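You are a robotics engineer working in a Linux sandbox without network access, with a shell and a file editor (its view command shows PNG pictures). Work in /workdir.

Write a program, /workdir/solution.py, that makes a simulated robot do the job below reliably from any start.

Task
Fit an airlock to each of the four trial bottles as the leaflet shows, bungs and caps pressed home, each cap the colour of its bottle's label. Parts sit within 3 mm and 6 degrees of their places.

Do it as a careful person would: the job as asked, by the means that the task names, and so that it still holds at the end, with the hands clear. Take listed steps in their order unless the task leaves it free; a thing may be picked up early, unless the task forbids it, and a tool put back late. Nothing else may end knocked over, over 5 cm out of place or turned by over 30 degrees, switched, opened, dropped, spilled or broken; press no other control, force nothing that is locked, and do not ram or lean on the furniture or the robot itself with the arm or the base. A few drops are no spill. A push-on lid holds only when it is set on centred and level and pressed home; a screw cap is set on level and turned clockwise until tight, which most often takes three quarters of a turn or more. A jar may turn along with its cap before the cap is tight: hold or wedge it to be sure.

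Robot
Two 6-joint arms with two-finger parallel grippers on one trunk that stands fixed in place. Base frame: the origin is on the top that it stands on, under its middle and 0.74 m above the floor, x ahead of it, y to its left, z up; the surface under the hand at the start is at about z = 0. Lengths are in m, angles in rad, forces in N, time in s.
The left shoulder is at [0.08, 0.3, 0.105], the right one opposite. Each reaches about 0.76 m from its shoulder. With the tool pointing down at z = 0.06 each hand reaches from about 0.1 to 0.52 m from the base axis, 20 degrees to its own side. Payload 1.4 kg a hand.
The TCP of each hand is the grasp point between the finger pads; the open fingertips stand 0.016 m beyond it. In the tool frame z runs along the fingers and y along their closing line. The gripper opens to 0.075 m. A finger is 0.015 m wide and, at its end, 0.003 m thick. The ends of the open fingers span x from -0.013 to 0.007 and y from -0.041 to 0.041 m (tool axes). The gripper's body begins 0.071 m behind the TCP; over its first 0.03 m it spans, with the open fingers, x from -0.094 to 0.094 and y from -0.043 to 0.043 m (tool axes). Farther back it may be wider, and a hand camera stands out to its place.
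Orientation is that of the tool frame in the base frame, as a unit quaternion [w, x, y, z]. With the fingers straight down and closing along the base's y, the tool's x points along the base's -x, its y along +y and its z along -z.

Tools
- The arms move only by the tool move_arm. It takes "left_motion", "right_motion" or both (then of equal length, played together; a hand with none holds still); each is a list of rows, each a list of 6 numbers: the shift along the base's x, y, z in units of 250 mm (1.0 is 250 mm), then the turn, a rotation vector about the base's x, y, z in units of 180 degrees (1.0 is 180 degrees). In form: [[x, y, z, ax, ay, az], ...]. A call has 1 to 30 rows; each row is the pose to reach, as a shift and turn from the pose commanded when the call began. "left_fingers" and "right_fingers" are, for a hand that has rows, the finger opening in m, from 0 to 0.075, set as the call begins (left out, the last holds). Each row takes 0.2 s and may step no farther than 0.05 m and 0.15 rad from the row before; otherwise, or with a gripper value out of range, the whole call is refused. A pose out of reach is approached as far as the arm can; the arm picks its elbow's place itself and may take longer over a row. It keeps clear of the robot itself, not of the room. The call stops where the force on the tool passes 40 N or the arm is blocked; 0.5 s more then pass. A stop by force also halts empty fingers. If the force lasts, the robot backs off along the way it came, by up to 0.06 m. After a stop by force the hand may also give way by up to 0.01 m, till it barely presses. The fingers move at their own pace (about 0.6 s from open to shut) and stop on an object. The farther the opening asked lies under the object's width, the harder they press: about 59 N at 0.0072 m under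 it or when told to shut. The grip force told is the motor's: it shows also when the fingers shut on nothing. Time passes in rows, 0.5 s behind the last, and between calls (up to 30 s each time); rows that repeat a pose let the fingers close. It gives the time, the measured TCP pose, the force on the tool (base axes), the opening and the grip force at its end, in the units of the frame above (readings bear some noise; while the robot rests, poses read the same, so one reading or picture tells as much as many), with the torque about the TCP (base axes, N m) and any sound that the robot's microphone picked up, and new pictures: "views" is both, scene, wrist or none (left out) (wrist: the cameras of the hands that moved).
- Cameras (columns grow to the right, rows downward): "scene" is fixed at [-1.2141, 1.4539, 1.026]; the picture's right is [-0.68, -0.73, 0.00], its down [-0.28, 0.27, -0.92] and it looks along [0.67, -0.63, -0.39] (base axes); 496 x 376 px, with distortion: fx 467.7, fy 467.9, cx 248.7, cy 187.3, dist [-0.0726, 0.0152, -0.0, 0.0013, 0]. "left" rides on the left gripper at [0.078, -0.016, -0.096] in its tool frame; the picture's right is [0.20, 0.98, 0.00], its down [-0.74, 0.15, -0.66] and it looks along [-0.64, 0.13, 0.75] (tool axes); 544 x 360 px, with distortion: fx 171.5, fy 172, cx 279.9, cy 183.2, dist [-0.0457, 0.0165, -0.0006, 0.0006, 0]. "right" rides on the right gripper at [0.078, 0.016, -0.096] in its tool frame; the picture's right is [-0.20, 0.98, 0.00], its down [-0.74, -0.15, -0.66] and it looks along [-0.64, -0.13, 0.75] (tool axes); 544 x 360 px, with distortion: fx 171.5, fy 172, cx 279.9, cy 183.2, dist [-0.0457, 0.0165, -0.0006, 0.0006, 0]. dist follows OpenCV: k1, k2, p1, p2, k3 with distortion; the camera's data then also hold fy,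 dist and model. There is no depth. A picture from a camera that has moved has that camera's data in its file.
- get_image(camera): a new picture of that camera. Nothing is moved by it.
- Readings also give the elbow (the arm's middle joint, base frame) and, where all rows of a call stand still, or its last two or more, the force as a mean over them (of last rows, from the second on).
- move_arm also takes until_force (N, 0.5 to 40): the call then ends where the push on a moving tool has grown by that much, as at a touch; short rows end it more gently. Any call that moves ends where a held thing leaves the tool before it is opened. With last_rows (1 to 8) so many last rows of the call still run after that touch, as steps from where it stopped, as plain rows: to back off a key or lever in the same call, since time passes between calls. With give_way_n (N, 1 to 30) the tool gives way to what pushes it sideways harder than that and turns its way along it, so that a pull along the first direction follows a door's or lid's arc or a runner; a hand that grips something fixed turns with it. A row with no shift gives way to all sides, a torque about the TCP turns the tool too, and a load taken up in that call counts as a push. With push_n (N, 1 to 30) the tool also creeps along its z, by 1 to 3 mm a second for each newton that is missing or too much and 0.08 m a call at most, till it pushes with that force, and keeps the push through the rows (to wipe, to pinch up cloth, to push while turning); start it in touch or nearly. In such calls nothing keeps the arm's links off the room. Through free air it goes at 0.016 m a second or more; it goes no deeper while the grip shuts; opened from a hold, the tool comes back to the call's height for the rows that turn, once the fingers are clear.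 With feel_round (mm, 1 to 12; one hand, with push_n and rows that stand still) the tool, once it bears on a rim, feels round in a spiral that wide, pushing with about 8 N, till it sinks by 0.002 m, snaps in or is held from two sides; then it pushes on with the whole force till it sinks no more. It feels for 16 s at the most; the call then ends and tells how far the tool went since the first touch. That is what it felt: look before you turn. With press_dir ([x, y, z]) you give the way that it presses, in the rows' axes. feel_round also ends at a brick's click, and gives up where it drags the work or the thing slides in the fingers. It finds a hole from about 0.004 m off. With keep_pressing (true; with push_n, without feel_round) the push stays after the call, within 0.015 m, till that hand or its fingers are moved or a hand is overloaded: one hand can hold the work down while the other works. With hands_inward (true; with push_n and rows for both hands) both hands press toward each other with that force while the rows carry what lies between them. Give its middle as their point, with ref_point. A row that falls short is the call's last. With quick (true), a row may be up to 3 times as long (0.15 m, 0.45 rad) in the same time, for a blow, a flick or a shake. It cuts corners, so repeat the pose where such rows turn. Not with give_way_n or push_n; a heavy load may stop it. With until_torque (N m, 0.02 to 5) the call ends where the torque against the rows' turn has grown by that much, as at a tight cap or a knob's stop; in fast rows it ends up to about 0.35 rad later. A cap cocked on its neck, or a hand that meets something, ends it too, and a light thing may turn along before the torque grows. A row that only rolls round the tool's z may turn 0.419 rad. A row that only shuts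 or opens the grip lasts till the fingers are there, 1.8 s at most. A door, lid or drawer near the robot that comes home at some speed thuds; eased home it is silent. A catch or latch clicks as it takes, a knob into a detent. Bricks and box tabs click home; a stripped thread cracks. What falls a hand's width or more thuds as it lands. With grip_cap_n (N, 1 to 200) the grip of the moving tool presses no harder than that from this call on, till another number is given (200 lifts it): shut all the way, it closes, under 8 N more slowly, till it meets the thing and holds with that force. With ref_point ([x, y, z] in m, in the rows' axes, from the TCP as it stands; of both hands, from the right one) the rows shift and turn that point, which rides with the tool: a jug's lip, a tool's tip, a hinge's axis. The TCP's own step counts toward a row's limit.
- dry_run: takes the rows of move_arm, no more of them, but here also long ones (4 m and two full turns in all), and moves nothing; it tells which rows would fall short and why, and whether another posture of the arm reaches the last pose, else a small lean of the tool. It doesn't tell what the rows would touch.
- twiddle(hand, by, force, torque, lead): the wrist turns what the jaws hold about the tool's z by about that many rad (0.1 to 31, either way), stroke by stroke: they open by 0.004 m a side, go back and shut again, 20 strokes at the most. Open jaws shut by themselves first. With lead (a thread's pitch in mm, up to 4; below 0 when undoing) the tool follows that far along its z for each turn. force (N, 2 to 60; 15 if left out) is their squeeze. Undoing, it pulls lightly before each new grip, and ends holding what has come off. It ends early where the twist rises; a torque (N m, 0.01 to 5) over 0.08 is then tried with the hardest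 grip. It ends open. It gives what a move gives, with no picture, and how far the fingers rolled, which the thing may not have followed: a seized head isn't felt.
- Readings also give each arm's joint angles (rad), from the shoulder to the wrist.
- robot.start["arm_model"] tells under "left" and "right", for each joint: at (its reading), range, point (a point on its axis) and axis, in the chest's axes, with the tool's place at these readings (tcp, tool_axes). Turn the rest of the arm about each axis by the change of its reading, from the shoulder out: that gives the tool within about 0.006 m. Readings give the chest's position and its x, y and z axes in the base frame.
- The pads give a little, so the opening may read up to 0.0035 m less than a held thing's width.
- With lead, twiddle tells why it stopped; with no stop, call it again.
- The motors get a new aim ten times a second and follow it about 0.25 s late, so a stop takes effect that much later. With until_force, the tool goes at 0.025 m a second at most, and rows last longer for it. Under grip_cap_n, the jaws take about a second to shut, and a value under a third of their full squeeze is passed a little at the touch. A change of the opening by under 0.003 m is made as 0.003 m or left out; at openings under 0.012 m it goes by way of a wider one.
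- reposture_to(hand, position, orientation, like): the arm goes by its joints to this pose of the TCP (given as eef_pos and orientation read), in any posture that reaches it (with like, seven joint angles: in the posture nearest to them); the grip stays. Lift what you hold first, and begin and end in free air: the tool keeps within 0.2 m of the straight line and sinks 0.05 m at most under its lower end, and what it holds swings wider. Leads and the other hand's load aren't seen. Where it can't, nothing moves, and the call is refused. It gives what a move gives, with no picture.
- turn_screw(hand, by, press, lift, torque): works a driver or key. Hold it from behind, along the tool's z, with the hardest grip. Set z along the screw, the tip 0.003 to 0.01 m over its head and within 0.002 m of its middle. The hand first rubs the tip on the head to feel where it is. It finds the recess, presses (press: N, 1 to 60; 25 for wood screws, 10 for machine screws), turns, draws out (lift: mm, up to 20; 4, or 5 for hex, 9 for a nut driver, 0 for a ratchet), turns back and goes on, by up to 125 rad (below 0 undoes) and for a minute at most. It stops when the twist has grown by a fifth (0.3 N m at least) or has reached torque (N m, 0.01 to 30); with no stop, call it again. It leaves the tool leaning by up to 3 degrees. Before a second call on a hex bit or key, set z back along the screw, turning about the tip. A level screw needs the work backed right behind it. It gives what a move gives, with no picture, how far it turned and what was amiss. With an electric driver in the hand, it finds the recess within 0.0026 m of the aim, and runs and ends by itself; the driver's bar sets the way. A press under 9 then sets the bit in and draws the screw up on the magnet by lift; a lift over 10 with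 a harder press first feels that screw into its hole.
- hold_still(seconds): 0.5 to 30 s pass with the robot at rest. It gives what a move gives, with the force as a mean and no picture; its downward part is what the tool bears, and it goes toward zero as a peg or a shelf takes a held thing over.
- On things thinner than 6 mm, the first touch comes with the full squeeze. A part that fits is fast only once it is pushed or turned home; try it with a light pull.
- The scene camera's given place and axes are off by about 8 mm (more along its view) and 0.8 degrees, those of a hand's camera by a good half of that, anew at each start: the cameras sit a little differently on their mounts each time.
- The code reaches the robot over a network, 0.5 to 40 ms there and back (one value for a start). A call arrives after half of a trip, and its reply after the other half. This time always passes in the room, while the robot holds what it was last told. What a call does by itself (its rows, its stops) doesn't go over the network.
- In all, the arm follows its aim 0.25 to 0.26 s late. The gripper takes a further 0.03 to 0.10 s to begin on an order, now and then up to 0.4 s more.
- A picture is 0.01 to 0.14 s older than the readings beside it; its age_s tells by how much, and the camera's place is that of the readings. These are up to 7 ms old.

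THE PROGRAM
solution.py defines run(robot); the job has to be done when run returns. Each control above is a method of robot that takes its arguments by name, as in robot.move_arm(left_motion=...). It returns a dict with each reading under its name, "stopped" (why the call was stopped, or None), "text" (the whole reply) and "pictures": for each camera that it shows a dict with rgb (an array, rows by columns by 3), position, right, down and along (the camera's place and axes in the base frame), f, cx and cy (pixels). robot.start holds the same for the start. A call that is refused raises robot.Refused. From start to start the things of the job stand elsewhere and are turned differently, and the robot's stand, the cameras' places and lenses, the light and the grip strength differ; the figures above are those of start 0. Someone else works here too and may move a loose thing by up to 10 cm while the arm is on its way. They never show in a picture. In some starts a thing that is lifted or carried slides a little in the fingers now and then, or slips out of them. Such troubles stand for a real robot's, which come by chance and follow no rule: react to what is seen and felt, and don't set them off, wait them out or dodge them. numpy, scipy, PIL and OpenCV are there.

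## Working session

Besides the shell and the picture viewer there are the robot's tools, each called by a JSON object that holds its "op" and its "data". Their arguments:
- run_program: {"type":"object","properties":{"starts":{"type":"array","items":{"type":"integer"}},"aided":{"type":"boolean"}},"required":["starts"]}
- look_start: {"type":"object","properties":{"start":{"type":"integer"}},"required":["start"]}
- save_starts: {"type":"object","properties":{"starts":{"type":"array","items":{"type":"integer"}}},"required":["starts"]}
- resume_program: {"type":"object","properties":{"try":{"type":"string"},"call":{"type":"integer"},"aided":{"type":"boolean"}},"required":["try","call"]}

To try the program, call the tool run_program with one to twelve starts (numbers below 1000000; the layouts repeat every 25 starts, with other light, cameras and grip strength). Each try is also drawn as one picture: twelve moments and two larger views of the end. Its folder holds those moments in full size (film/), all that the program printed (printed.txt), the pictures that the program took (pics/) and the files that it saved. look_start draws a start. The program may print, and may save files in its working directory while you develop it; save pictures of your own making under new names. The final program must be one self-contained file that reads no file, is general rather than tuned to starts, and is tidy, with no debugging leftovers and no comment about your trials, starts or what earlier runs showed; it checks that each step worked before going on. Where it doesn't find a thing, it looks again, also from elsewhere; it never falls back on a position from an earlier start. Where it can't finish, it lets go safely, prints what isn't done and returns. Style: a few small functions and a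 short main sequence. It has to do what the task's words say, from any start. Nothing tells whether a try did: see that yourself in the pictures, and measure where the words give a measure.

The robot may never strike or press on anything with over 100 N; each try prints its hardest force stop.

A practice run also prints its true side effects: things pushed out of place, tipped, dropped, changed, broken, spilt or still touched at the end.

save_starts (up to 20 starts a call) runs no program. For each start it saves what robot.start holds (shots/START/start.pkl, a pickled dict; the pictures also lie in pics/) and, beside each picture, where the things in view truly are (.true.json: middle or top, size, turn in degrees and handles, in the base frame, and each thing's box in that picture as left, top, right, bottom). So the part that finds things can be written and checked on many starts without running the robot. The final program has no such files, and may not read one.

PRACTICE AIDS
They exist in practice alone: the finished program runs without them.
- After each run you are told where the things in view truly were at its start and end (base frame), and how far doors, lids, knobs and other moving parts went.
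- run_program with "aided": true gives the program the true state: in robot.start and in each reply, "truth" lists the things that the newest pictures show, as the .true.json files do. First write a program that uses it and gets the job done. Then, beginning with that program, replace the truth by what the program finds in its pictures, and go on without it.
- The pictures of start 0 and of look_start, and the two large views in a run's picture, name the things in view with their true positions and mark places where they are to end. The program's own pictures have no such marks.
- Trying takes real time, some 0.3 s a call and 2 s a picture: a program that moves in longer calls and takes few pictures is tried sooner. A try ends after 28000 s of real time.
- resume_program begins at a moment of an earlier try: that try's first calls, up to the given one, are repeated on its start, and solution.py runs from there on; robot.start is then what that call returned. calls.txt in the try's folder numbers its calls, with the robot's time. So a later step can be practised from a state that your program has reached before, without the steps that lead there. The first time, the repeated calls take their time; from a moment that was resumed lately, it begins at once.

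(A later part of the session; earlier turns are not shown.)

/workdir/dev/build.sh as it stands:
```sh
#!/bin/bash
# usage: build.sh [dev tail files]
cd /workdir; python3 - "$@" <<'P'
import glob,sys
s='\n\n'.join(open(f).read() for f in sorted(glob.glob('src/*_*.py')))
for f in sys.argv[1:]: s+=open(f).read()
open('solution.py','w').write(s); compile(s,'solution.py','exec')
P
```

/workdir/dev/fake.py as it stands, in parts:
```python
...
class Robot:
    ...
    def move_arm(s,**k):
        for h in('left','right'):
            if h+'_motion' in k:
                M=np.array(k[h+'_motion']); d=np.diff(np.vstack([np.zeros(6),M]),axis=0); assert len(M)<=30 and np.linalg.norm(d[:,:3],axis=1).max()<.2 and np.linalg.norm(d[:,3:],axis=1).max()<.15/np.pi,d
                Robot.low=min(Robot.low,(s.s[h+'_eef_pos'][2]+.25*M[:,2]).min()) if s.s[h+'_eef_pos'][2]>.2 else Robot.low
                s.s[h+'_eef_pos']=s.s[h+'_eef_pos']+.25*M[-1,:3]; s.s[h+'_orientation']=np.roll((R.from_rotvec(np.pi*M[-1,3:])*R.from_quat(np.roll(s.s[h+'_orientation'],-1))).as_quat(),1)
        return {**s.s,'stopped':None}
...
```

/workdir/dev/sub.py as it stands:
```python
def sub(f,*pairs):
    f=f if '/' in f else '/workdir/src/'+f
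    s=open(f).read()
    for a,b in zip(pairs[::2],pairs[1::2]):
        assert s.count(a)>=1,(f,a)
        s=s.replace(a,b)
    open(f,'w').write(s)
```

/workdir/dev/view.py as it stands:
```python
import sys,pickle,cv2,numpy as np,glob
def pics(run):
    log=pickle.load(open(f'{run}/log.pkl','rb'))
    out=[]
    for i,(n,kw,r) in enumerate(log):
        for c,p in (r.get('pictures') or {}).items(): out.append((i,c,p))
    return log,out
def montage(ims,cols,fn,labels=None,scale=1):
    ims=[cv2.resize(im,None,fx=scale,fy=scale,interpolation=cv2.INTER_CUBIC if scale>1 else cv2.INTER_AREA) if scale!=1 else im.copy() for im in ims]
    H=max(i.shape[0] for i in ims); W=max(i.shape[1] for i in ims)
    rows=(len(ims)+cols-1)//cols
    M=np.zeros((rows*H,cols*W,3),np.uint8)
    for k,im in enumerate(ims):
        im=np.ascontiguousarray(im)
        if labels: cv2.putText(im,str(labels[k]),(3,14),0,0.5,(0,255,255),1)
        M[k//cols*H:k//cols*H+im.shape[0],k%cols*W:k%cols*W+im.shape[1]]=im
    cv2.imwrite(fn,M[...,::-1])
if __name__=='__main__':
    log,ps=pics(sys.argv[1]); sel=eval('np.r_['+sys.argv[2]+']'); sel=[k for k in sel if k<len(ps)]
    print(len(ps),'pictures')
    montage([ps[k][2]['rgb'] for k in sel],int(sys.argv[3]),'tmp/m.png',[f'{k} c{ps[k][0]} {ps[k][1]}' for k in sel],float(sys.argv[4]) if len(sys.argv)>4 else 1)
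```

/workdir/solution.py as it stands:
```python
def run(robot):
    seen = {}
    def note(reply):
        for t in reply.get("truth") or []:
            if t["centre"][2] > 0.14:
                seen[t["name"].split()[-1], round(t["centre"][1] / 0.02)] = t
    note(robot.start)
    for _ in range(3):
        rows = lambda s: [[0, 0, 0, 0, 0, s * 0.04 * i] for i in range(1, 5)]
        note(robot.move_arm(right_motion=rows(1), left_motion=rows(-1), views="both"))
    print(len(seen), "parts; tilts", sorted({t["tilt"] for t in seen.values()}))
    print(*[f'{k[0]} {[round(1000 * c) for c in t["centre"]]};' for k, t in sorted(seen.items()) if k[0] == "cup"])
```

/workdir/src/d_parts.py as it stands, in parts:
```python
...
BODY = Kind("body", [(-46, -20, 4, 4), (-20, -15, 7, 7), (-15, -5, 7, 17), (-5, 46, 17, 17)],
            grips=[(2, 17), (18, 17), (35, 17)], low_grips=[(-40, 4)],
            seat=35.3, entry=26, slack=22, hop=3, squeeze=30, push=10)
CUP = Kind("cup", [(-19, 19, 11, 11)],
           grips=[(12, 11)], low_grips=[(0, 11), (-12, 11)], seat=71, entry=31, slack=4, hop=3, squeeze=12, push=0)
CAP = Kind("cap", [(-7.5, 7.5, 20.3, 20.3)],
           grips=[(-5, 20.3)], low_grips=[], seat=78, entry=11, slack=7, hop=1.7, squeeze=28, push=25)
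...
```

View /workdir/runs/045_start520/film.png

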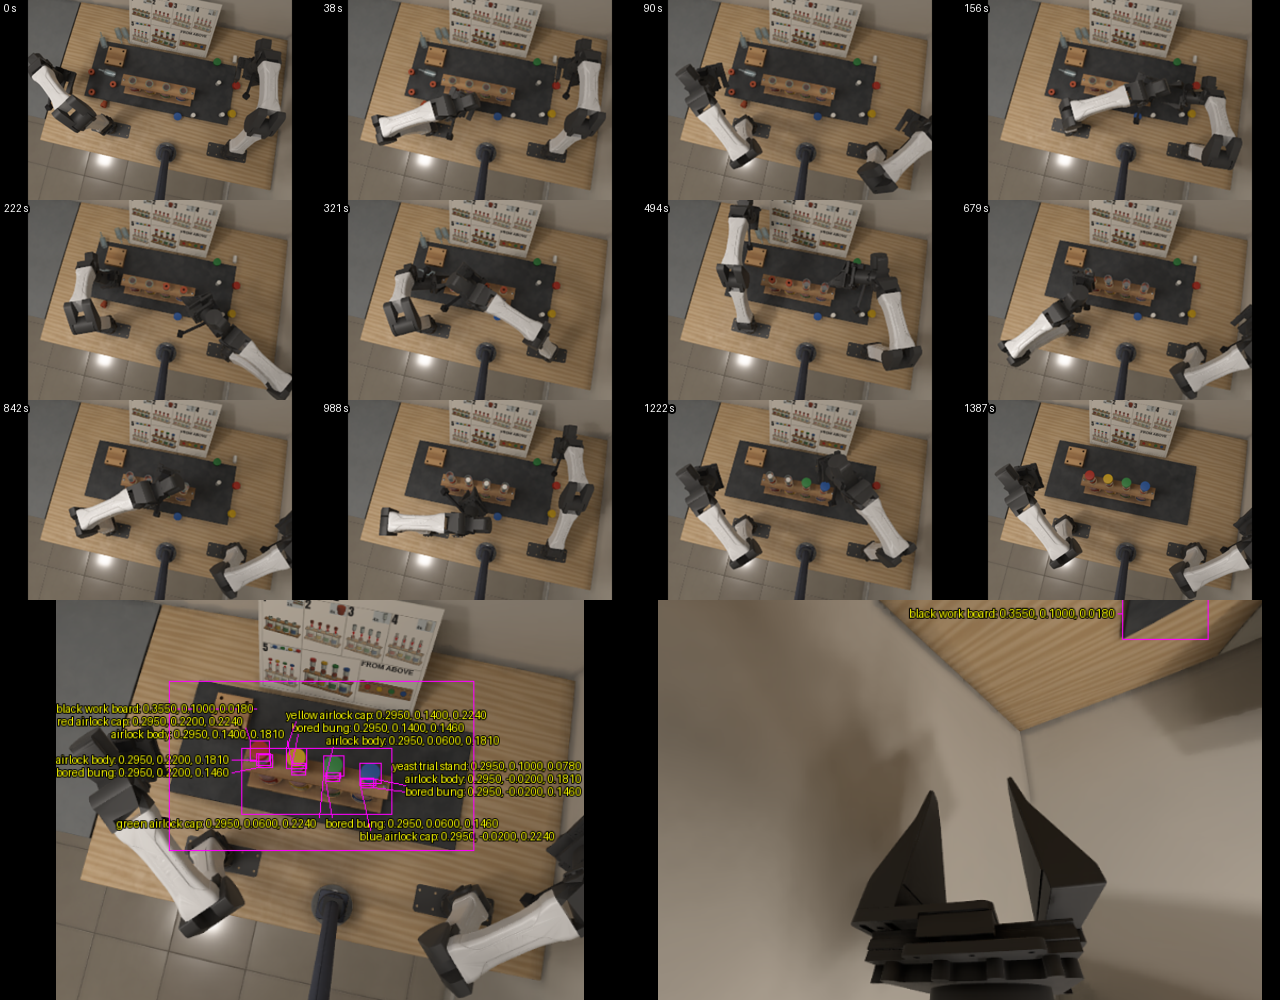

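{"op": "resume_program", "data": {"try": "045_start520", "call": 689, "aided": true}}

```text
start 520: the program ran to its end; ended at 1390 s after 3 calls; force stops 0; side effects: none; picture: runs/046_start520/film.png
truly, at the start (base frame, m): airlock body middle [0.339, 0.388, 0.026], turned -8.0 degrees; inner cup middle [0.239, -0.237, 0.028], turned -39.0 degrees; airlock body middle [0.553, 0.373, 0.017], turned -58.0 degrees; inner cup middle [0.207, -0.096, 0.028], turned -153.0 degrees; airlock body middle [0.562, 0.335, 0.017], turned -54.0 degrees; inner cup middle [0.397, -0.194, 0.028], turned -6.0 degrees; airlock body middle [0.514, 0.456, 0.026], turned -60.0 degrees; inner cup middle [0.551, -0.264, 0.01], turned 93.0 degrees; bored bung middle [0.28, 0.335, 0.025], turned -168.0 degrees; red airlock cap middle [0.407, -0.292, 0.013], turned 137.0 degrees; bored bung middle [0.218, 0.434, 0.025], turned 42.0 degrees; yellow airlock cap middle [0.257, -0.29, 0.014], turned -1.0 degrees; bored bung middle [0.322, 0.464, 0.025], turned -168.0 degrees; green airlock cap middle [0.513, -0.172, 0.017], turned -150.0 degrees; bored bung middle [0.172, 0.361, 0.015], turned -96.0 degrees; blue airlock cap middle [0.188, -0.022, 0.014], turned -11.0 degrees
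truly, at the end (base frame, m): airlock body middle [0.295, 0.06, 0.181], turned 63.0 degrees; airlock body middle [0.295, 0.14, 0.181], turned -90.0 degrees; inner cup middle [0.295, 0.06, 0.197], turned -143.0 degrees; airlock body middle [0.295, 0.22, 0.181], turned -100.0 degrees; inner cup middle [0.295, 0.14, 0.197], turned -58.0 degrees; airlock body middle [0.295, -0.02, 0.181], turned 82.0 degrees; inner cup middle [0.295, 0.219, 0.197], turned 143.0 degrees; bored bung middle [0.295, 0.14, 0.146], turned -78.0 degrees; red airlock cap middle [0.295, 0.22, 0.224], turned -83.0 degrees; bored bung middle [0.295, 0.06, 0.146], turned -128.0 degrees; yellow airlock cap middle [0.295, 0.14, 0.224], turned 147.0 degrees; bored bung middle [0.295, -0.02, 0.146], turned -148.0 degrees; green airlock cap middle [0.295, 0.06, 0.224], turned -166.0 degrees; bored bung middle [0.295, 0.22, 0.146], turned -6.0 degrees; blue airlock cap middle [0.295, -0.02, 0.224], turned -100.0 degrees; yeast trial stand middle [0.295, 0.1, 0.078], turned -90.0 degrees
16 parts; tilts [0]
cup [296, -21, 197]; cup [295, 60, 197]; cup [295, 140, 197]; cup [295, 219, 197];
```

{"op": "resume_program", "data": {"try": "045_start516", "call": 672, "aided": true}}

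```text
start 516: the program ran to its end; ended at 1331 s after 3 calls; force stops 0; side effects: none; picture: runs/047_start516/film.png
truly, at the start (base frame, m): airlock body middle [0.429, 0.392, 0.026], turned 121.0 degrees; inner cup middle [0.258, -0.213, 0.028], turned 54.0 degrees; airlock body middle [0.301, 0.278, 0.026], turned 22.0 degrees; inner cup middle [0.408, -0.171, 0.028], turned 31.0 degrees; airlock body middle [0.498, 0.325, 0.026], turned 3.0 degrees; inner cup middle [0.264, -0.313, 0.028], turned -107.0 degrees; airlock body middle [0.354, 0.443, 0.046], turned 121.0 degrees; inner cup middle [0.251, -0.167, 0.028], turned 117.0 degrees; bored bung middle [0.206, -0.07, 0.025], turned -57.0 degrees; red airlock cap middle [0.478, -0.211, 0.017], turned 49.0 degrees; yellow airlock cap middle [0.472, -0.339, 0.014], turned 111.0 degrees; bored bung middle [0.199, 0.417, 0.025], turned -74.0 degrees; green airlock cap middle [0.364, -0.338, 0.014], turned -66.0 degrees; bored bung middle [0.342, 0.337, 0.025], turned 120.0 degrees; blue airlock cap middle [0.395, -0.245, 0.017], turned -90.0 degrees; black work board middle [0.355, 0.05, 0.018], turned -90.0 degrees
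truly, at the end (base frame, m): airlock body middle [0.295, 0.01, 0.181], turned 46.0 degrees; inner cup middle [0.294, 0.09, 0.197], turned 23.0 degrees; airlock body middle [0.295, 0.09, 0.181], turned 123.0 degrees; airlock body middle [0.295, 0.17, 0.181], turned 53.0 degrees; airlock body middle [0.295, -0.07, 0.181], turned 149.0 degrees; inner cup middle [0.296, 0.169, 0.197], turned 47.0 degrees; bored bung middle [0.295, 0.17, 0.146], turned -131.0 degrees; red airlock cap middle [0.295, 0.17, 0.224], turned 26.0 degrees; bored bung middle [0.295, 0.09, 0.146], turned 13.0 degrees; yellow airlock cap middle [0.295, 0.09, 0.224], turned -94.0 degrees; bored bung middle [0.295, -0.07, 0.146], turned 107.0 degrees; green airlock cap middle [0.295, 0.01, 0.224], turned 70.0 degrees; bored bung middle [0.295, 0.01, 0.146], turned 19.0 degrees; blue airlock cap middle [0.295, -0.07, 0.224], turned -40.0 degrees; yeast trial stand middle [0.295, 0.05, 0.078], turned -90.0 degrees; black work board middle [0.355, 0.05, 0.018], turned -90.0 degrees
16 parts; tilts [0]
cup [294, -71, 197]; cup [295, 10, 197]; cup [294, 90, 197]; cup [296, 169, 197];
```

{"op": "resume_program", "data": {"try": "045_start521", "call": 785, "aided": true}}

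```text
start 521: the program ran to its end; ended at 1497 s after 3 calls; force stops 0; side effects: none; picture: runs/048_start521/film.png
truly, at the start (base frame, m): airlock body middle [0.312, 0.342, 0.046], turned -14.0 degrees; airlock body middle [0.504, 0.261, 0.017], turned -49.0 degrees; inner cup middle [0.496, -0.435, 0.01], turned 80.0 degrees; airlock body middle [0.204, 0.218, 0.026], turned 134.0 degrees; inner cup middle [0.352, -0.455, 0.01], turned 177.0 degrees; airlock body middle [0.41, 0.343, 0.046], turned -53.0 degrees; inner cup middle [0.395, -0.27, 0.028], turned 168.0 degrees; bored bung middle [0.116, 0.034, 0.016], turned -85.0 degrees; red airlock cap middle [0.256, -0.405, 0.017], turned 135.0 degrees; bored bung middle [0.216, 0.292, 0.025], turned 67.0 degrees; yellow airlock cap middle [0.415, -0.378, 0.017], turned 149.0 degrees; bored bung middle [0.281, 0.198, 0.025], turned -143.0 degrees; green airlock cap middle [0.448, -0.311, 0.017], turned -110.0 degrees; bored bung middle [0.285, 0.281, 0.025], turned -173.0 degrees; blue airlock cap middle [0.214, -0.307, 0.017], turned 67.0 degrees; yeast trial stand middle [0.245, -0.05, 0.078], turned -90.0 degrees
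truly, at the end (base frame, m): airlock body middle [0.245, -0.17, 0.181], turned 1.0 degrees; airlock body middle [0.245, 0.07, 0.181], turned -176.0 degrees; airlock body middle [0.245, -0.01, 0.181], turned 45.0 degrees; airlock body middle [0.245, -0.09, 0.181], turned -76.0 degrees; bored bung middle [0.245, 0.07, 0.146], turned 116.0 degrees; red airlock cap middle [0.245, 0.07, 0.224], turned 179.0 degrees; bored bung middle [0.245, -0.17, 0.146], turned 86.0 degrees; yellow airlock cap middle [0.245, -0.01, 0.224], turned -143.0 degrees; bored bung middle [0.245, -0.09, 0.146], turned -176.0 degrees; green airlock cap middle [0.245, -0.09, 0.224], turned -138.0 degrees; bored bung middle [0.245, -0.01, 0.146], turned 43.0 degrees; blue airlock cap middle [0.245, -0.17, 0.224], turned 19.0 degrees; yeast trial stand middle [0.245, -0.05, 0.078], turned -90.0 degrees
15 parts; tilts [0]
cup [246, -170, 197]; cup [245, -10, 197]; cup [246, 71, 197];
```

{"op": "resume_program", "data": {"try": "045_start524", "call": 602, "aided": true}}

```text
start 524: the program ran to its end; ended at 1195 s after 3 calls; force stops 0; side effects: none; picture: runs/049_start524/film.png
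truly, at the start (base frame, m): airlock body middle [0.156, 0.211, 0.017], turned -28.0 degrees; inner cup middle [0.245, -0.36, 0.028], turned 34.0 degrees; airlock body middle [0.351, 0.33, 0.026], turned -48.0 degrees; inner cup middle [0.254, -0.423, 0.028], turned -7.0 degrees; airlock body middle [0.452, 0.307, 0.026], turned -146.0 degrees; inner cup middle [0.407, -0.277, 0.028], turned 23.0 degrees; inner cup middle [0.275, -0.303, 0.028], turned -25.0 degrees; bored bung middle [0.203, 0.092, 0.025], turned 136.0 degrees; red airlock cap middle [0.337, -0.271, 0.017], turned 125.0 degrees; yellow airlock cap middle [0.486, -0.418, 0.017], turned 23.0 degrees; bored bung middle [0.285, 0.284, 0.025], turned -46.0 degrees; green airlock cap middle [0.495, -0.335, 0.017], turned -117.0 degrees; bored bung middle [0.343, 0.23, 0.025], turned -89.0 degrees; blue airlock cap middle [0.381, -0.364, 0.017], turned 47.0 degrees; yeast trial stand middle [0.295, -0.05, 0.078], turned -90.0 degrees; black work board middle [0.355, -0.05, 0.018], turned -90.0 degrees
truly, at the end (base frame, m): airlock body middle [0.295, -0.09, 0.181], turned -45.0 degrees; inner cup middle [0.295, -0.09, 0.197], turned -7.0 degrees; airlock body middle [0.295, -0.01, 0.181], turned 0.0 degrees; inner cup middle [0.294, -0.17, 0.197], turned 124.0 degrees; airlock body middle [0.295, -0.17, 0.181], turned 57.0 degrees; airlock body middle [0.295, 0.07, 0.181], turned -28.0 degrees; inner cup middle [0.295, 0.07, 0.197], turned -24.0 degrees; bored bung middle [0.295, -0.17, 0.146], turned -139.0 degrees; red airlock cap middle [0.295, 0.07, 0.224], turned 102.0 degrees; bored bung middle [0.295, 0.07, 0.146], turned 28.0 degrees; yellow airlock cap middle [0.295, -0.01, 0.224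], turned 100.0 degrees; bored bung middle [0.295, -0.01, 0.146], turned -175.0 degrees; green airlock cap middle [0.295, -0.09, 0.224], turned 25.0 degrees; bored bung middle [0.295, -0.09, 0.146], turned -139.0 degrees; blue airlock cap middle [0.295, -0.17, 0.224], turned 110.0 degrees; yeast trial stand middle [0.295, -0.05, 0.078], turned -90.0 degrees
16 parts; tilts [0]
cup [294, -170, 197]; cup [295, -90, 197]; cup [295, -10, 197]; cup [295, 70, 197];
```

{"op": "resume_program", "data": {"try": "045_start513", "call": 643, "aided": true}}

```text
start 513: the program ran to its end; ended at 1236 s after 3 calls; force stops 0; side effects: none; picture: runs/050_start513/film.png
truly, at the start (base frame, m): airlock body middle [0.252, 0.413, 0.026], turned 47.0 degrees; inner cup middle [0.226, -0.255, 0.028], turned 24.0 degrees; airlock body middle [0.375, 0.446, 0.017], turned 20.0 degrees; inner cup middle [0.461, -0.329, 0.028], turned -155.0 degrees; airlock body middle [0.31, 0.344, 0.026], turned -169.0 degrees; inner cup middle [0.215, -0.162, 0.028], turned 13.0 degrees; airlock body middle [0.447, 0.52, 0.017], turned -85.0 degrees; inner cup middle [0.308, -0.305, 0.028], turned -107.0 degrees; bored bung middle [0.217, 0.153, 0.025], turned 100.0 degrees; red airlock cap middle [0.188, -0.105, 0.014], turned -140.0 degrees; bored bung middle [0.513, 0.383, 0.025], turned -5.0 degrees; yellow airlock cap middle [0.471, -0.199, 0.017], turned -64.0 degrees; bored bung middle [0.297, 0.269, 0.025], turned 58.0 degrees; green airlock cap middle [0.333, -0.243, 0.017], turned -25.0 degrees; bored bung middle [0.312, 0.447, 0.015], turned -5.0 degrees; blue airlock cap middle [0.514, -0.304, 0.017], turned -2.0 degrees
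truly, at the end (base frame, m): airlock body middle [0.295, 0.09, 0.181], turned 55.0 degrees; inner cup middle [0.294, 0.09, 0.197], turned 83.0 degrees; airlock body middle [0.295, 0.01, 0.181], turned -76.0 degrees; airlock body middle [0.295, 0.17, 0.181], turned 72.0 degrees; inner cup middle [0.294, 0.171, 0.197], turned -31.0 degrees; airlock body middle [0.295, -0.07, 0.181], turned 26.0 degrees; bored bung middle [0.295, 0.01, 0.146], turned -22.0 degrees; red airlock cap middle [0.295, 0.17, 0.224], turned 160.0 degrees; bored bung middle [0.295, -0.07, 0.146], turned -107.0 degrees; yellow airlock cap middle [0.295, 0.09, 0.224], turned -87.0 degrees; bored bung middle [0.295, 0.09, 0.146], turned 47.0 degrees; green airlock cap middle [0.295, 0.01, 0.224], turned 33.0 degrees; bored bung middle [0.295, 0.17, 0.146], turned -74.0 degrees; blue airlock cap middle [0.295, -0.07, 0.224], turned -48.0 degrees; yeast trial stand middle [0.295, 0.05, 0.078], turned -90.0 degrees; black work board middle [0.355, 0.05, 0.018], turned -90.0 degrees
16 parts; tilts [0]
cup [294, -70, 197]; cup [294, 9, 197]; cup [294, 90, 197]; cup [294, 171, 197];
```

{"op": "resume_program", "data": {"try": "045_start514", "call": 633, "aided": true}}

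```text
start 514: the program ran to its end; ended at 1215 s after 3 calls; force stops 0; side effects: none; picture: runs/051_start514/film.png
truly, at the start (base frame, m): airlock body middle [0.245, 0.441, 0.046], turned 173.0 degrees; inner cup middle [0.176, -0.163, 0.01], turned -87.0 degrees; airlock body middle [0.391, 0.382, 0.026], turned 98.0 degrees; inner cup middle [0.328, -0.288, 0.028], turned -39.0 degrees; airlock body middle [0.205, 0.273, 0.026], turned 25.0 degrees; inner cup middle [0.398, -0.349, 0.01], turned -1.0 degrees; airlock body middle [0.331, 0.396, 0.026], turned 148.0 degrees; inner cup middle [0.408, -0.282, 0.028], turned -127.0 degrees; bored bung middle [0.174, 0.188, 0.015], turned 72.0 degrees; red airlock cap middle [0.464, -0.234, 0.017], turned 69.0 degrees; bored bung middle [0.207, 0.347, 0.025], turned 45.0 degrees; yellow airlock cap middle [0.389, -0.211, 0.017], turned 149.0 degrees; bored bung middle [0.327, 0.308, 0.025], turned 127.0 degrees; green airlock cap middle [0.314, -0.227, 0.017], turned -121.0 degrees; bored bung middle [0.474, 0.419, 0.025], turned -177.0 degrees; blue airlock cap middle [0.472, -0.32, 0.017], turned 25.0 degrees
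truly, at the end (base frame, m): airlock body middle [0.295, -0.07, 0.181], turned 137.0 degrees; inner cup middle [0.295, 0.09, 0.197], turned 161.0 degrees; airlock body middle [0.295, 0.17, 0.181], turned -4.0 degrees; inner cup middle [0.295, -0.071, 0.197], turned 81.0 degrees; airlock body middle [0.295, 0.09, 0.181], turned 114.0 degrees; inner cup middle [0.296, 0.17, 0.197], turned 103.0 degrees; airlock body middle [0.295, 0.01, 0.181], turned 55.0 degrees; bored bung middle [0.295, 0.17, 0.146], turned -98.0 degrees; red airlock cap middle [0.295, 0.17, 0.224], turned 53.0 degrees; bored bung middle [0.295, -0.07, 0.146], turned -67.0 degrees; yellow airlock cap middle [0.295, 0.09, 0.224], turned 141.0 degrees; bored bung middle [0.295, 0.09, 0.146], turned 50.0 degrees; green airlock cap middle [0.295, 0.01, 0.224], turned -68.0 degrees; bored bung middle [0.295, 0.01, 0.146], turned 76.0 degrees; blue airlock cap middle [0.295, -0.07, 0.224], turned 86.0 degrees; yeast trial stand middle [0.295, 0.05, 0.078], turned -90.0 degrees
16 parts; tilts [0]
cup [295, -71, 197]; cup [294, 9, 197]; cup [295, 90, 197]; cup [296, 170, 197];
```

```bash
cd /workdir && dev/build.sh && md5sum solution.py final_v10.py; export PYTHONPATH=dev:$PYTHONPATH; for s in 517 519 520; do echo $s; python3 - $s <<'E'
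import sys,glob,os
s=sys.argv[1]
calls=[l.split() for l in open(f'runs/045_start{s}/calls.txt') if l[0].isdigit()]
g=[c for c in calls if c[-1]=='get_image']
fs=sorted(os.path.basename(f)[:-4] for f in glob.glob(f'runs/045_start{s}/pics/*.png') if not os.path.basename(f).startswith('000'))
print(len(g),len(fs))
print(' '.join(f'{f[:5]}/c{c[0]}' for f,c in list(zip(fs,g))[33:62]))
E
done
```

```text
ec5f3673842ed083d1df38d040a078fe  solution.py
ec5f3673842ed083d1df38d040a078fe  final_v10.py
517
96 96
198_l/c165 200_l/c167 204_l/c171 209_l/c175 220_r/c185 221_l/c186 239_l/c203 252_r/c215 253_l/c216 267_r/c229 270_l/c232 272_l/c234 277_l/c238 287_r/c248 288_l/c249 305_l/c265 310_l/c269 319_r/c278 320_l/c279 336_l/c294 343_l/c300 350_l/c307 352_l/c309 356_l/c312 367_l/c323 370_l/c326 373_l/c329 384_r/c339 385_l/c340
519
89 89
192_l/c161 213_l/c180 225_r/c190 226_l/c191 245_r/c209 249_l/c213 261_r/c224 262_l/c225 275_r/c237 280_l/c241 294_l/c254 297_l/c257 301_l/c261 312_r/c271 313_l/c272 326_r/c284 331_l/c289 339_l/c296 341_l/c298 347_r/c303 356_l/c312 357_r/c313 369_l/c324 373_r/c328 386_l/c340 387_r/c341 404_r/c357 424_r/c377 427_r/c380
520
101 101
171_l/c142 186_r/c155 187_l/c156 203_l/c171 217_r/c183 218_l/c184 230_r/c195 235_l/c200 247_r/c210 248_l/c211 263_l/c225 269_l/c230 286_l/c246 288_l/c248 291_l/c251 303_l/c262 305_l/c264 308_l/c267 320_r/c278 321_l/c279 343_l/c300 347_l/c304 362_l/c318 366_l/c321 370_l/c325 385_r/c339 386_l/c340 398_l/c352 404_r/c357
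```

```bash
cd /workdir && export PYTHONPATH=dev:$PYTHONPATH; python3 - <<'E'
import cv2
from view import montage
sel={'517':['343_left','350_left','352_left','356_left'],'519':['280_left','294_left','297_left','301_left'],'520':['269_left','286_left','288_left','291_left']}
sel['517b']=['198_left','200_left','204_left','209_left']
ims=[];lab=[]
for s,fs in sel.items():
    for f in fs:
        ims.append(cv2.imread(f'runs/045_start{s[:3]}/pics/{f}.png')[:280,70:490,::-1]); lab.append(s+' '+f)
montage(ims,4,'tmp/m.png',lab,0.9)
E
sed -n '160,176p;294,313p' runs/045_start517/calls.txt | tr '\n' ';'
```

```text
160 336.5 s move_arm;161 337.7 s move_arm;162 338.8 s move_arm;163 340.3 s move_arm;164 342.6 s move_arm;165 342.6 s get_image;166 348.1 s move_arm;167 348.1 s get_image;168 349.4 s move_arm;169 353.1 s move_arm;170 356.1 s move_arm;171 356.1 s get_image;172 357.5 s move_arm;173 358.9 s move_arm;174 360.6 s move_arm;175 360.6 s get_image;176 362.6 s move_arm;294 590.6 s get_image;295 596.6 s move_arm;296 602.0 s move_arm;297 604.4 s move_arm;298 610.5 s move_arm;299 613.0 s move_arm;300 613.1 s get_image;301 615.1 s move_arm;302 616.6 s move_arm;303 618.9 s move_arm;304 619.9 s move_arm;305 621.6 s move_arm;306 623.6 s move_arm;307 623.7 s get_image;308 626.8 s move_arm;309 626.8 s get_image;310 634.0 s move_arm;311 637.4 s move_arm;312 637.4 s get_image;313 639.4 s move_arm;
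```

View /workdir/tmp/m.png

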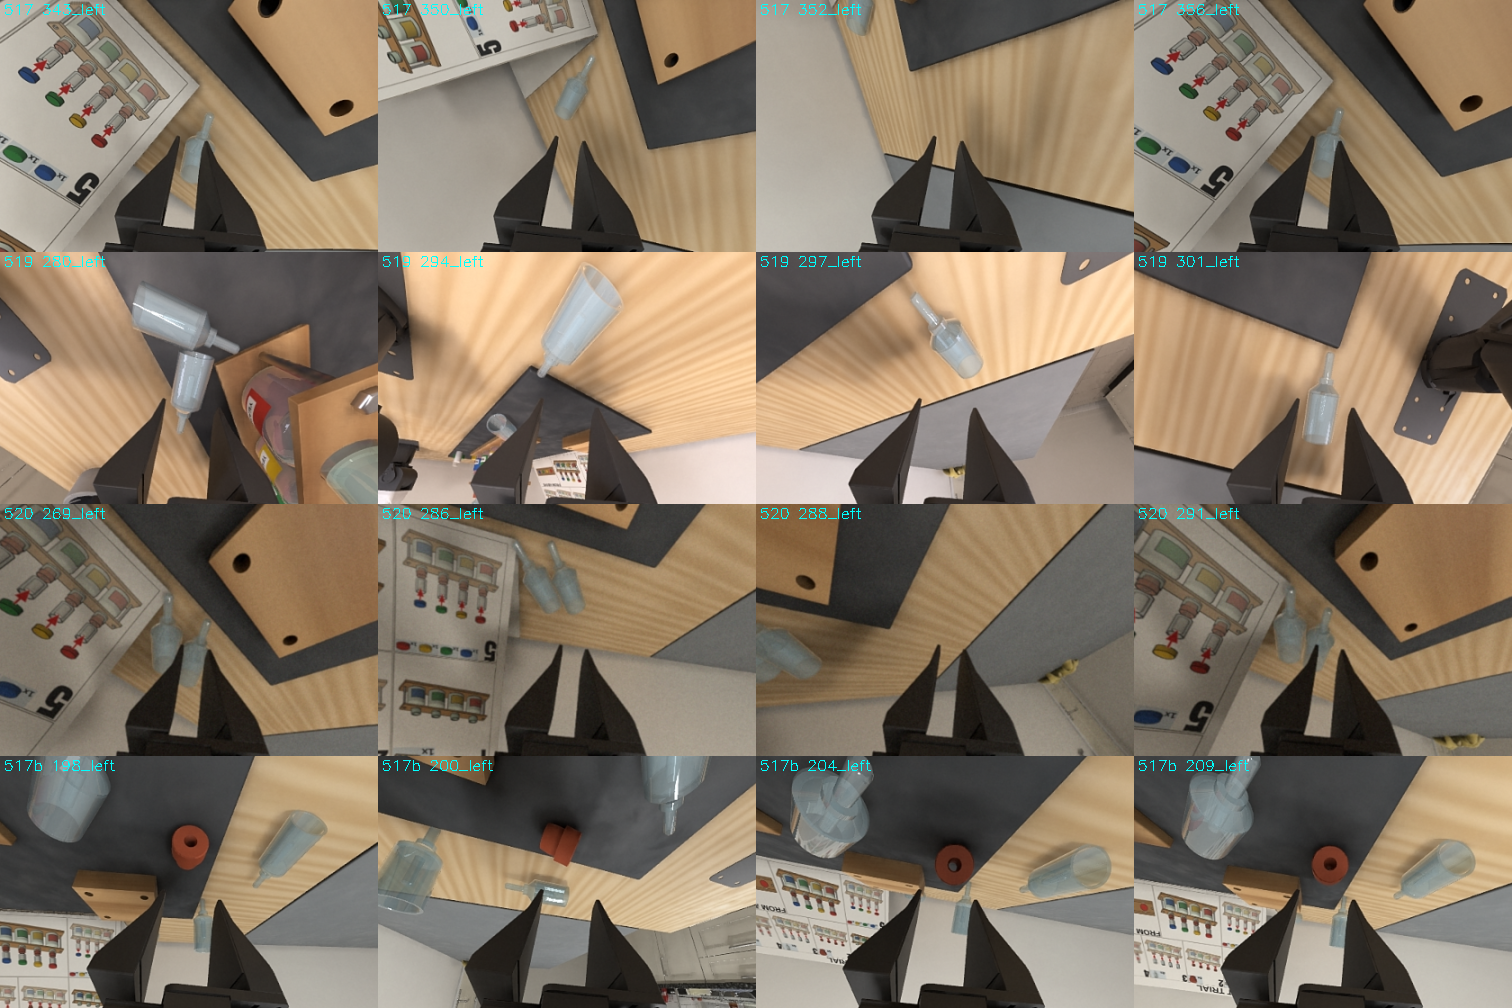

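```bash
cd /workdir && export PYTHONPATH=dev:$PYTHONPATH; python3 - <<'E'
import cv2
from view import montage
ims=[];lab=[]
for f in ['331_left','339_left','341_left','347_right','356_left','369_left']:
    ims.append(cv2.imread(f'runs/045_start519/pics/{f}.png')[:300,50:510,::-1]); lab.append('519 '+f)
montage(ims,3,'tmp/m.png',lab,1)
E
sed -n '286,312p' runs/045_start519/calls.txt | tr '\n' ';'; grep -h "grab w" runs/044*/trace.txt runs/038*/trace.txt | awk '{print int($5)}' | sort -n | uniq -c | tr '\n' ';'
```

```text
286 571.8 s move_arm;287 574.8 s move_arm;288 577.3 s move_arm;289 577.3 s get_image;290 579.5 s move_arm;291 581.0 s move_arm;292 583.4 s move_arm;293 584.3 s move_arm;294 585.8 s move_arm;295 588.0 s move_arm;296 588.0 s get_image;297 591.8 s move_arm;298 591.8 s get_image;299 601.1 s move_arm;300 604.4 s move_arm;301 610.0 s move_arm;302 613.9 s move_arm;303 613.9 s get_image;304 615.9 s move_arm;305 617.5 s move_arm;306 620.2 s move_arm;307 622.1 s move_arm;308 625.9 s move_arm;309 629.2 s move_arm;310 630.7 s move_arm;311 634.5 s move_arm;312 634.5 s get_image;     96 0;      7 7;     80 20;     21 21;      7 27;     50 28;     44 29;      1 30;     75 32;     46 33;     42 39;     58 40;
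```

View /workdir/tmp/m.png

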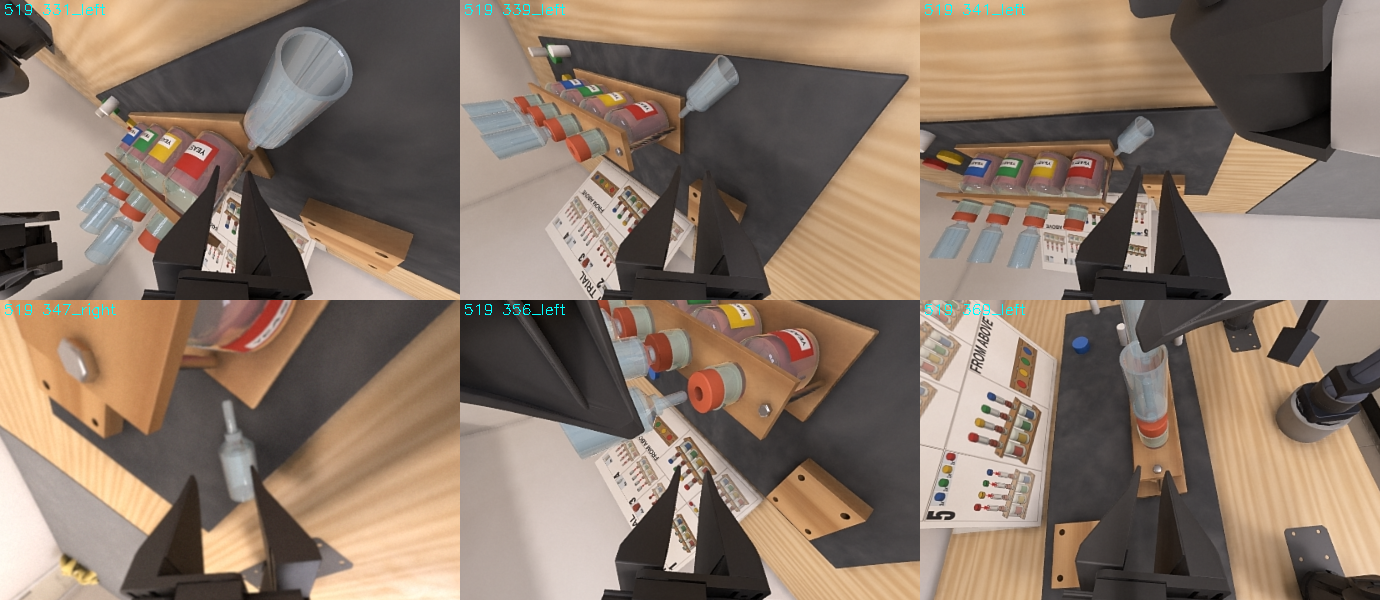

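```bash
cd /workdir && cat > solution.py <<'E'
def run(robot):
    s = robot.start
    print({k: s[k] for k in ("left_eef_pos", "left_orientation", "left_gripper_width", "left_gripper_force", "left_wrist_force", "stopped")})
    r = robot.move_arm(left_motion=[[0] * 6] * 5, views="wrist")
    print(r["left_gripper_width"], [(t["centre"], t["tilt"], t["yaw"]) for t in r["truth"] if "body" in t["name"] and t["centre"][2] < 0.1])
E
sed -n 1,75p src/h_grasps.py
```

```text
# ---------------------------------------------------------------------------- choosing grasps

YAWS = np.radians(np.arange(-180, 180, 10))
PITCHES = np.radians([*range(-140, -60, 10), *range(-60, 60, 5), *range(60, 141, 10)])
LIFT, ROOM = 0.04, 0.006
FINGERTIP = np.array([[0.007, 0, 0.013], [-0.006, 0, 0.013]])


def grasps(kind):
    """Tool poses in the part's frame, by grip, hold and yaw about its axis, and how good each hold is."""
    pitch, depth = (a.ravel() for a in np.meshgrid(PITCHES, [0.003, 0.007, 0.01]))
    pinch = np.c_[np.full_like(depth, -0.001), 0 * depth, depth]
    down = np.c_[np.sin(pitch), 0 * pitch, np.cos(pitch)]
    height = kind.grips[:, :1] + dot(FINGERTIP[:, None] - pinch, down).max(0)
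    poses = frame(height[..., None, None] * UP, hand_rotation(YAWS, pitch[:, None])) @ frame(-pinch)[:, None]
    liking = (1 - (depth / 0.014) ** 3) * (1 - 0.2 * np.abs(np.abs(pitch) - 0.5))
    return poses, liking * 0.85 ** np.arange(len(kind.grips))[:, None]


def comfort(arm, tools, radius, scene, force=0):
    """From 0 to 1: how far the arm is from its limits and from other things, at each pose and above it."""
    joints = arm.model.joints(shifted(tools[..., None, :, :], np.linspace(0, LIFT, 3)[:, None] * UP))
    ease = arm.readiness(joints).min(-1) * ramp(np.abs(tools[..., 2, 1]), 0.8, 0)
    able = ease > 0
    if able.any():
        pressing = arm.bent(joints[able, 0], tools[able, :3, 3], force)
        centres, radii = arm.balls(arm.model.links(joints[able]), 2 * (radius + ROOM))
        gaps = scene.gaps(centres, radii)
        room = ramp((gaps / np.clip(0.5 * radii, 0.002, 0.012)).min((1, 2)), 0.2, 1.2) * (0.7 + 10 * gaps.mean((1, 2)))
        room *= ramp(arm.own_room(joints[able], 2 * (radius + ROOM)).min(1), 0.002, 0.018)
        room *= ramp(arm.own_room(pressing, 2 * radius), -0.015, 0.005)
        ease[able] *= room * ramp(joint_slack(pressing), -0.1, 0.08)
    return ease


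class Stop:
    """A pose for a part, with the comfort of each arm's grasps there."""

    def __init__(self, bench, part, pose, force=0, without=None):
        self.part, self.pose, (self.grasps, self.liking) = part, pose, grasps(part.kind)
        scene = Scene(bench.things(part, without))
        self.ease = np.array([[comfort(arm, tools, radius, scene, force)
                               for tools, radius in zip(pose @ self.grasps, part.kind.grips[:, 1])]
                              for arm in bench.arms])


class Move:
    """The best way for either arm to bring a part from one stop to another."""

    def __init__(self, bench, start, end):
        merits = np.sqrt(start.ease.max(-1) * end.ease.max(-1)) * start.liking
        side, grip, hold = np.unravel_index(merits.argmax(), merits.shape)
        self.merit, self.arm, self.part, self.goal = merits.max(), bench.arms[side], start.part, end.pose
        self.grasp = start.grasps[grip, hold, start.ease[side, grip, hold].argmax()]
        self.radius = start.part.kind.grips[grip, 1]


def best_of(moves):
    return max(moves, key=lambda move: move.merit)


def spare_poses(bench, part, away_from=None):
    """Ways to lay the part down, or to stand it up, at a few roomy and level spots near it."""
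    spots = np.mgrid[-0.25:0.13:0.015, -0.48:0.46:0.015, 0:1].reshape(3, -1).T
    spots[:, 2], level = ground_height(spots), turn(YAWS[::4, None] * UP)[:, 0]
    spots = spots[np.ptp(ground_height(spots[:, None] + (part.kind.half_length + 0.015) * level), axis=1) == 0]
    scene, chosen = Scene([thing for thing in bench.things(part) if thing not in (MAT, TABLE)]), []
    merit = 2 * scene.gaps(spots, part.kind.half_length + 0.02) + scene.gaps(spots + 0.09 * UP, 0.06)
    merit -= 0.05 * length(spots - part.place) + (length(spots - away_from.place) < 0.18 if away_from else 0)
    for _ in range(3):
        chosen.append(spots[merit.argmax()])
        merit[length(spots - chosen[-1]) < 0.1] = -1
    if part.kind is BODY:
        axes = level
    elif part.axis[2] < -0.5:
```

{"op": "resume_program", "data": {"try": "045_start519", "call": 292, "aided": true}}

```text
start 519: the program ran to its end; ended at 585 s after 1 calls; force stops 0; side effects: air body2 is still touched; picture: runs/052_start519/film.png
truly, at the start (base frame, m): airlock body middle [0.211, 0.105, 0.026], turned 144.0 degrees; inner cup middle [0.217, -0.247, 0.028], turned 53.0 degrees; airlock body middle [0.24, 0.31, 0.026], turned 175.0 degrees; inner cup middle [0.347, -0.273, 0.028], turned 122.0 degrees; airlock body middle [0.242, 0.166, 0.026], turned -136.0 degrees; airlock body middle [0.487, 0.329, 0.026], turned -22.0 degrees; inner cup middle [0.423, -0.413, 0.028], turned 132.0 degrees; bored bung middle [0.319, 0.203, 0.025], turned -30.0 degrees; red airlock cap middle [0.323, -0.399, 0.017], turned -28.0 degrees; bored bung middle [0.294, 0.297, 0.025], turned 52.0 degrees; yellow airlock cap middle [0.291, -0.299, 0.017], turned 82.0 degrees; bored bung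 middle [0.509, 0.234, 0.025], turned 1.0 degrees; green airlock cap middle [0.228, -0.327, 0.017], turned -152.0 degrees; bored bung middle [0.166, 0.242, 0.015], turned 98.0 degrees; blue airlock cap middle [0.458, -0.28, 0.017], turned -165.0 degrees; yeast trial stand middle [0.295, -0.05, 0.078], turned -90.0 degrees
truly, at the end (base frame, m): airlock body middle [0.295, -0.01, 0.181], turned 60.0 degrees; inner cup middle [0.217, -0.247, 0.028], turned 53.0 degrees; airlock body middle [0.295, -0.17, 0.181], turned 45.0 degrees; inner cup middle [0.347, -0.273, 0.028], turned 122.0 degrees; airlock body middle [0.24, 0.164, 0.026], turned -136.0 degrees; inner cup middle [0.229, -0.41, 0.028], turned 128.0 degrees; airlock body middle [0.295, -0.09, 0.181], turned 79.0 degrees; inner cup middle [0.423, -0.413, 0.028], turned 132.0 degrees; bored bung middle [0.295, -0.09, 0.146], turned -33.0 degrees; red airlock cap middle [0.323, -0.399, 0.017], turned -28.0 degrees; bored bung middle [0.295, -0.17, 0.146], turned 24.0 degrees; yellow airlock cap middle [0.291, -0.299, 0.017], turned 82.0 degrees; bored bung middle [0.295, -0.01, 0.146], turned -9.0 degrees; green airlock cap middle [0.228, -0.327, 0.017], turned -152.0 degrees; bored bung middle [0.295, 0.07, 0.146], turned -17.0 degrees; blue airlock cap middle [0.458, -0.28, 0.017], turned -165.0 degrees
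{'left_eef_pos': [0.2626, 0.1476, 0.025], 'left_orientation': [0.204, 0.291, 0.876, -0.325], 'left_gripper_width': 0.0139, 'left_gripper_force': 28.9, 'left_wrist_force': [0.8, -0.1, 0.5], 'stopped': None}
0.0139 [([0.24, 0.164, 0.026], 90, -136.0)]
```

{"op": "resume_program", "data": {"try": "045_start517", "call": 303, "aided": true}}

```text
start 517: the program ran to its end; ended at 620 s after 1 calls; force stops 0; side effects: air body3 is still touched; picture: runs/053_start517/film.png
truly, at the start (base frame, m): airlock body middle [0.273, 0.321, 0.026], turned 47.0 degrees; inner cup middle [0.26, -0.152, 0.028], turned -121.0 degrees; airlock body middle [0.219, 0.41, 0.026], turned 32.0 degrees; inner cup middle [0.44, -0.355, 0.019], turned -48.0 degrees; airlock body middle [0.446, 0.436, 0.046], turned 117.0 degrees; inner cup middle [0.247, -0.234, 0.028], turned 108.0 degrees; airlock body middle [0.579, 0.319, 0.017], turned -63.0 degrees; inner cup middle [0.233, -0.314, 0.028], turned -15.0 degrees; bored bung middle [0.336, 0.378, 0.025], turned 171.0 degrees; red airlock cap middle [0.205, -0.065, 0.017], turned 67.0 degrees; bored bung middle [0.173, 0.241, 0.015], turned -77.0 degrees; yellow airlock cap middle [0.376, -0.179, 0.017], turned 95.0 degrees; bored bung middle [0.513, 0.365, 0.025], turned -98.0 degrees; green airlock cap middle [0.51, -0.296, 0.017], turned 15.0 degrees; bored bung middle [0.167, 0.326, 0.015], turned 128.0 degrees; blue airlock cap middle [0.331, -0.3, 0.017], turned -173.0 degrees
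truly, at the end (base frame, m): airlock body middle [0.295, 0.09, 0.181], turned 94.0 degrees; inner cup middle [0.26, -0.152, 0.028], turned -121.0 degrees; airlock body middle [0.295, 0.01, 0.181], turned -30.0 degrees; inner cup middle [0.44, -0.355, 0.019], turned -48.0 degrees; airlock body middle [0.295, -0.07, 0.181], turned 144.0 degrees; inner cup middle [0.247, -0.234, 0.028], turned 108.0 degrees; airlock body middle [0.579, 0.32, 0.017], turned -63.0 degrees; inner cup middle [0.233, -0.314, 0.028], turned -15.0 degrees; bored bung middle [0.295, -0.07, 0.146], turned 70.0 degrees; red airlock cap middle [0.205, -0.065, 0.017], turned 67.0 degrees; bored bung middle [0.295, 0.09, 0.146], turned 164.0 degrees; yellow airlock cap middle [0.376, -0.179, 0.017], turned 95.0 degrees; bored bung middle [0.295, 0.01, 0.146], turned 140.0 degrees; green airlock cap middle [0.51, -0.296, 0.017], turned 15.0 degrees; bored bung middle [0.295, 0.17, 0.146], turned -135.0 degrees; blue airlock cap middle [0.331, -0.3, 0.017], turned -173.0 degrees
{'left_eef_pos': [0.55, 0.3062, 0.0214], 'left_orientation': [0.131, -0.26, 0.947, -0.133], 'left_gripper_width': 0.0146, 'left_gripper_force': 30.0, 'left_wrist_force': [-2.0, 0.1, -0.3], 'stopped': None}
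0.0146 [([0.579, 0.32, 0.017], 90, -63.0)]
```

```bash
cd /workdir && export PYTHONPATH=dev:$PYTHONPATH && grep -l "grab w 7" runs/03[678]*/trace.txt runs/044*/trace.txt | tr '\n' ' '; python3 - <<'E'
from sub import sub
sub('d_parts.py','low_grips=[(-40, 4)],\n','low_grips=[(-40, 6)],    # on the stem or on its collar\n')
E
grep -n "BODY = Kind" -A3 src/d_parts.py
cat > dev/e_collar.py <<'E'
BODY.grips[-1, 0] = -0.034
CHECKPOINTS = False
_fit1 = fit
def fit(bench, kind, colour, neck):
    return True if kind in (CUP, CAP) else _fit1(bench, kind, colour, neck)
E
dev/build.sh dev/tail_log.py dev/trace.py dev/e_collar.py
```

```text
runs/036_start120/trace.txt runs/037_start314/trace.txt runs/037_start316/trace.txt runs/037_start320/trace.txt runs/037_start322/trace.txt runs/038_start314/trace.txt runs/038_start316/trace.txt runs/038_start320/trace.txt runs/038_start345/trace.txt runs/044_start414/trace.txt runs/044_start416/trace.txt runs/044_start420/trace.txt 49:BODY = Kind("body", [(-46, -20, 4, 4), (-20, -15, 7, 7), (-15, -5, 7, 17), (-5, 46, 17, 17)],
50-            grips=[(2, 17), (18, 17), (35, 17)], low_grips=[(-40, 6)],    # on the stem or on its collar
51-            seat=35.3, entry=26, slack=22, hop=3, squeeze=30, push=10)
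52-CUP = Kind("cup", [(-19, 19, 11, 11)],
```

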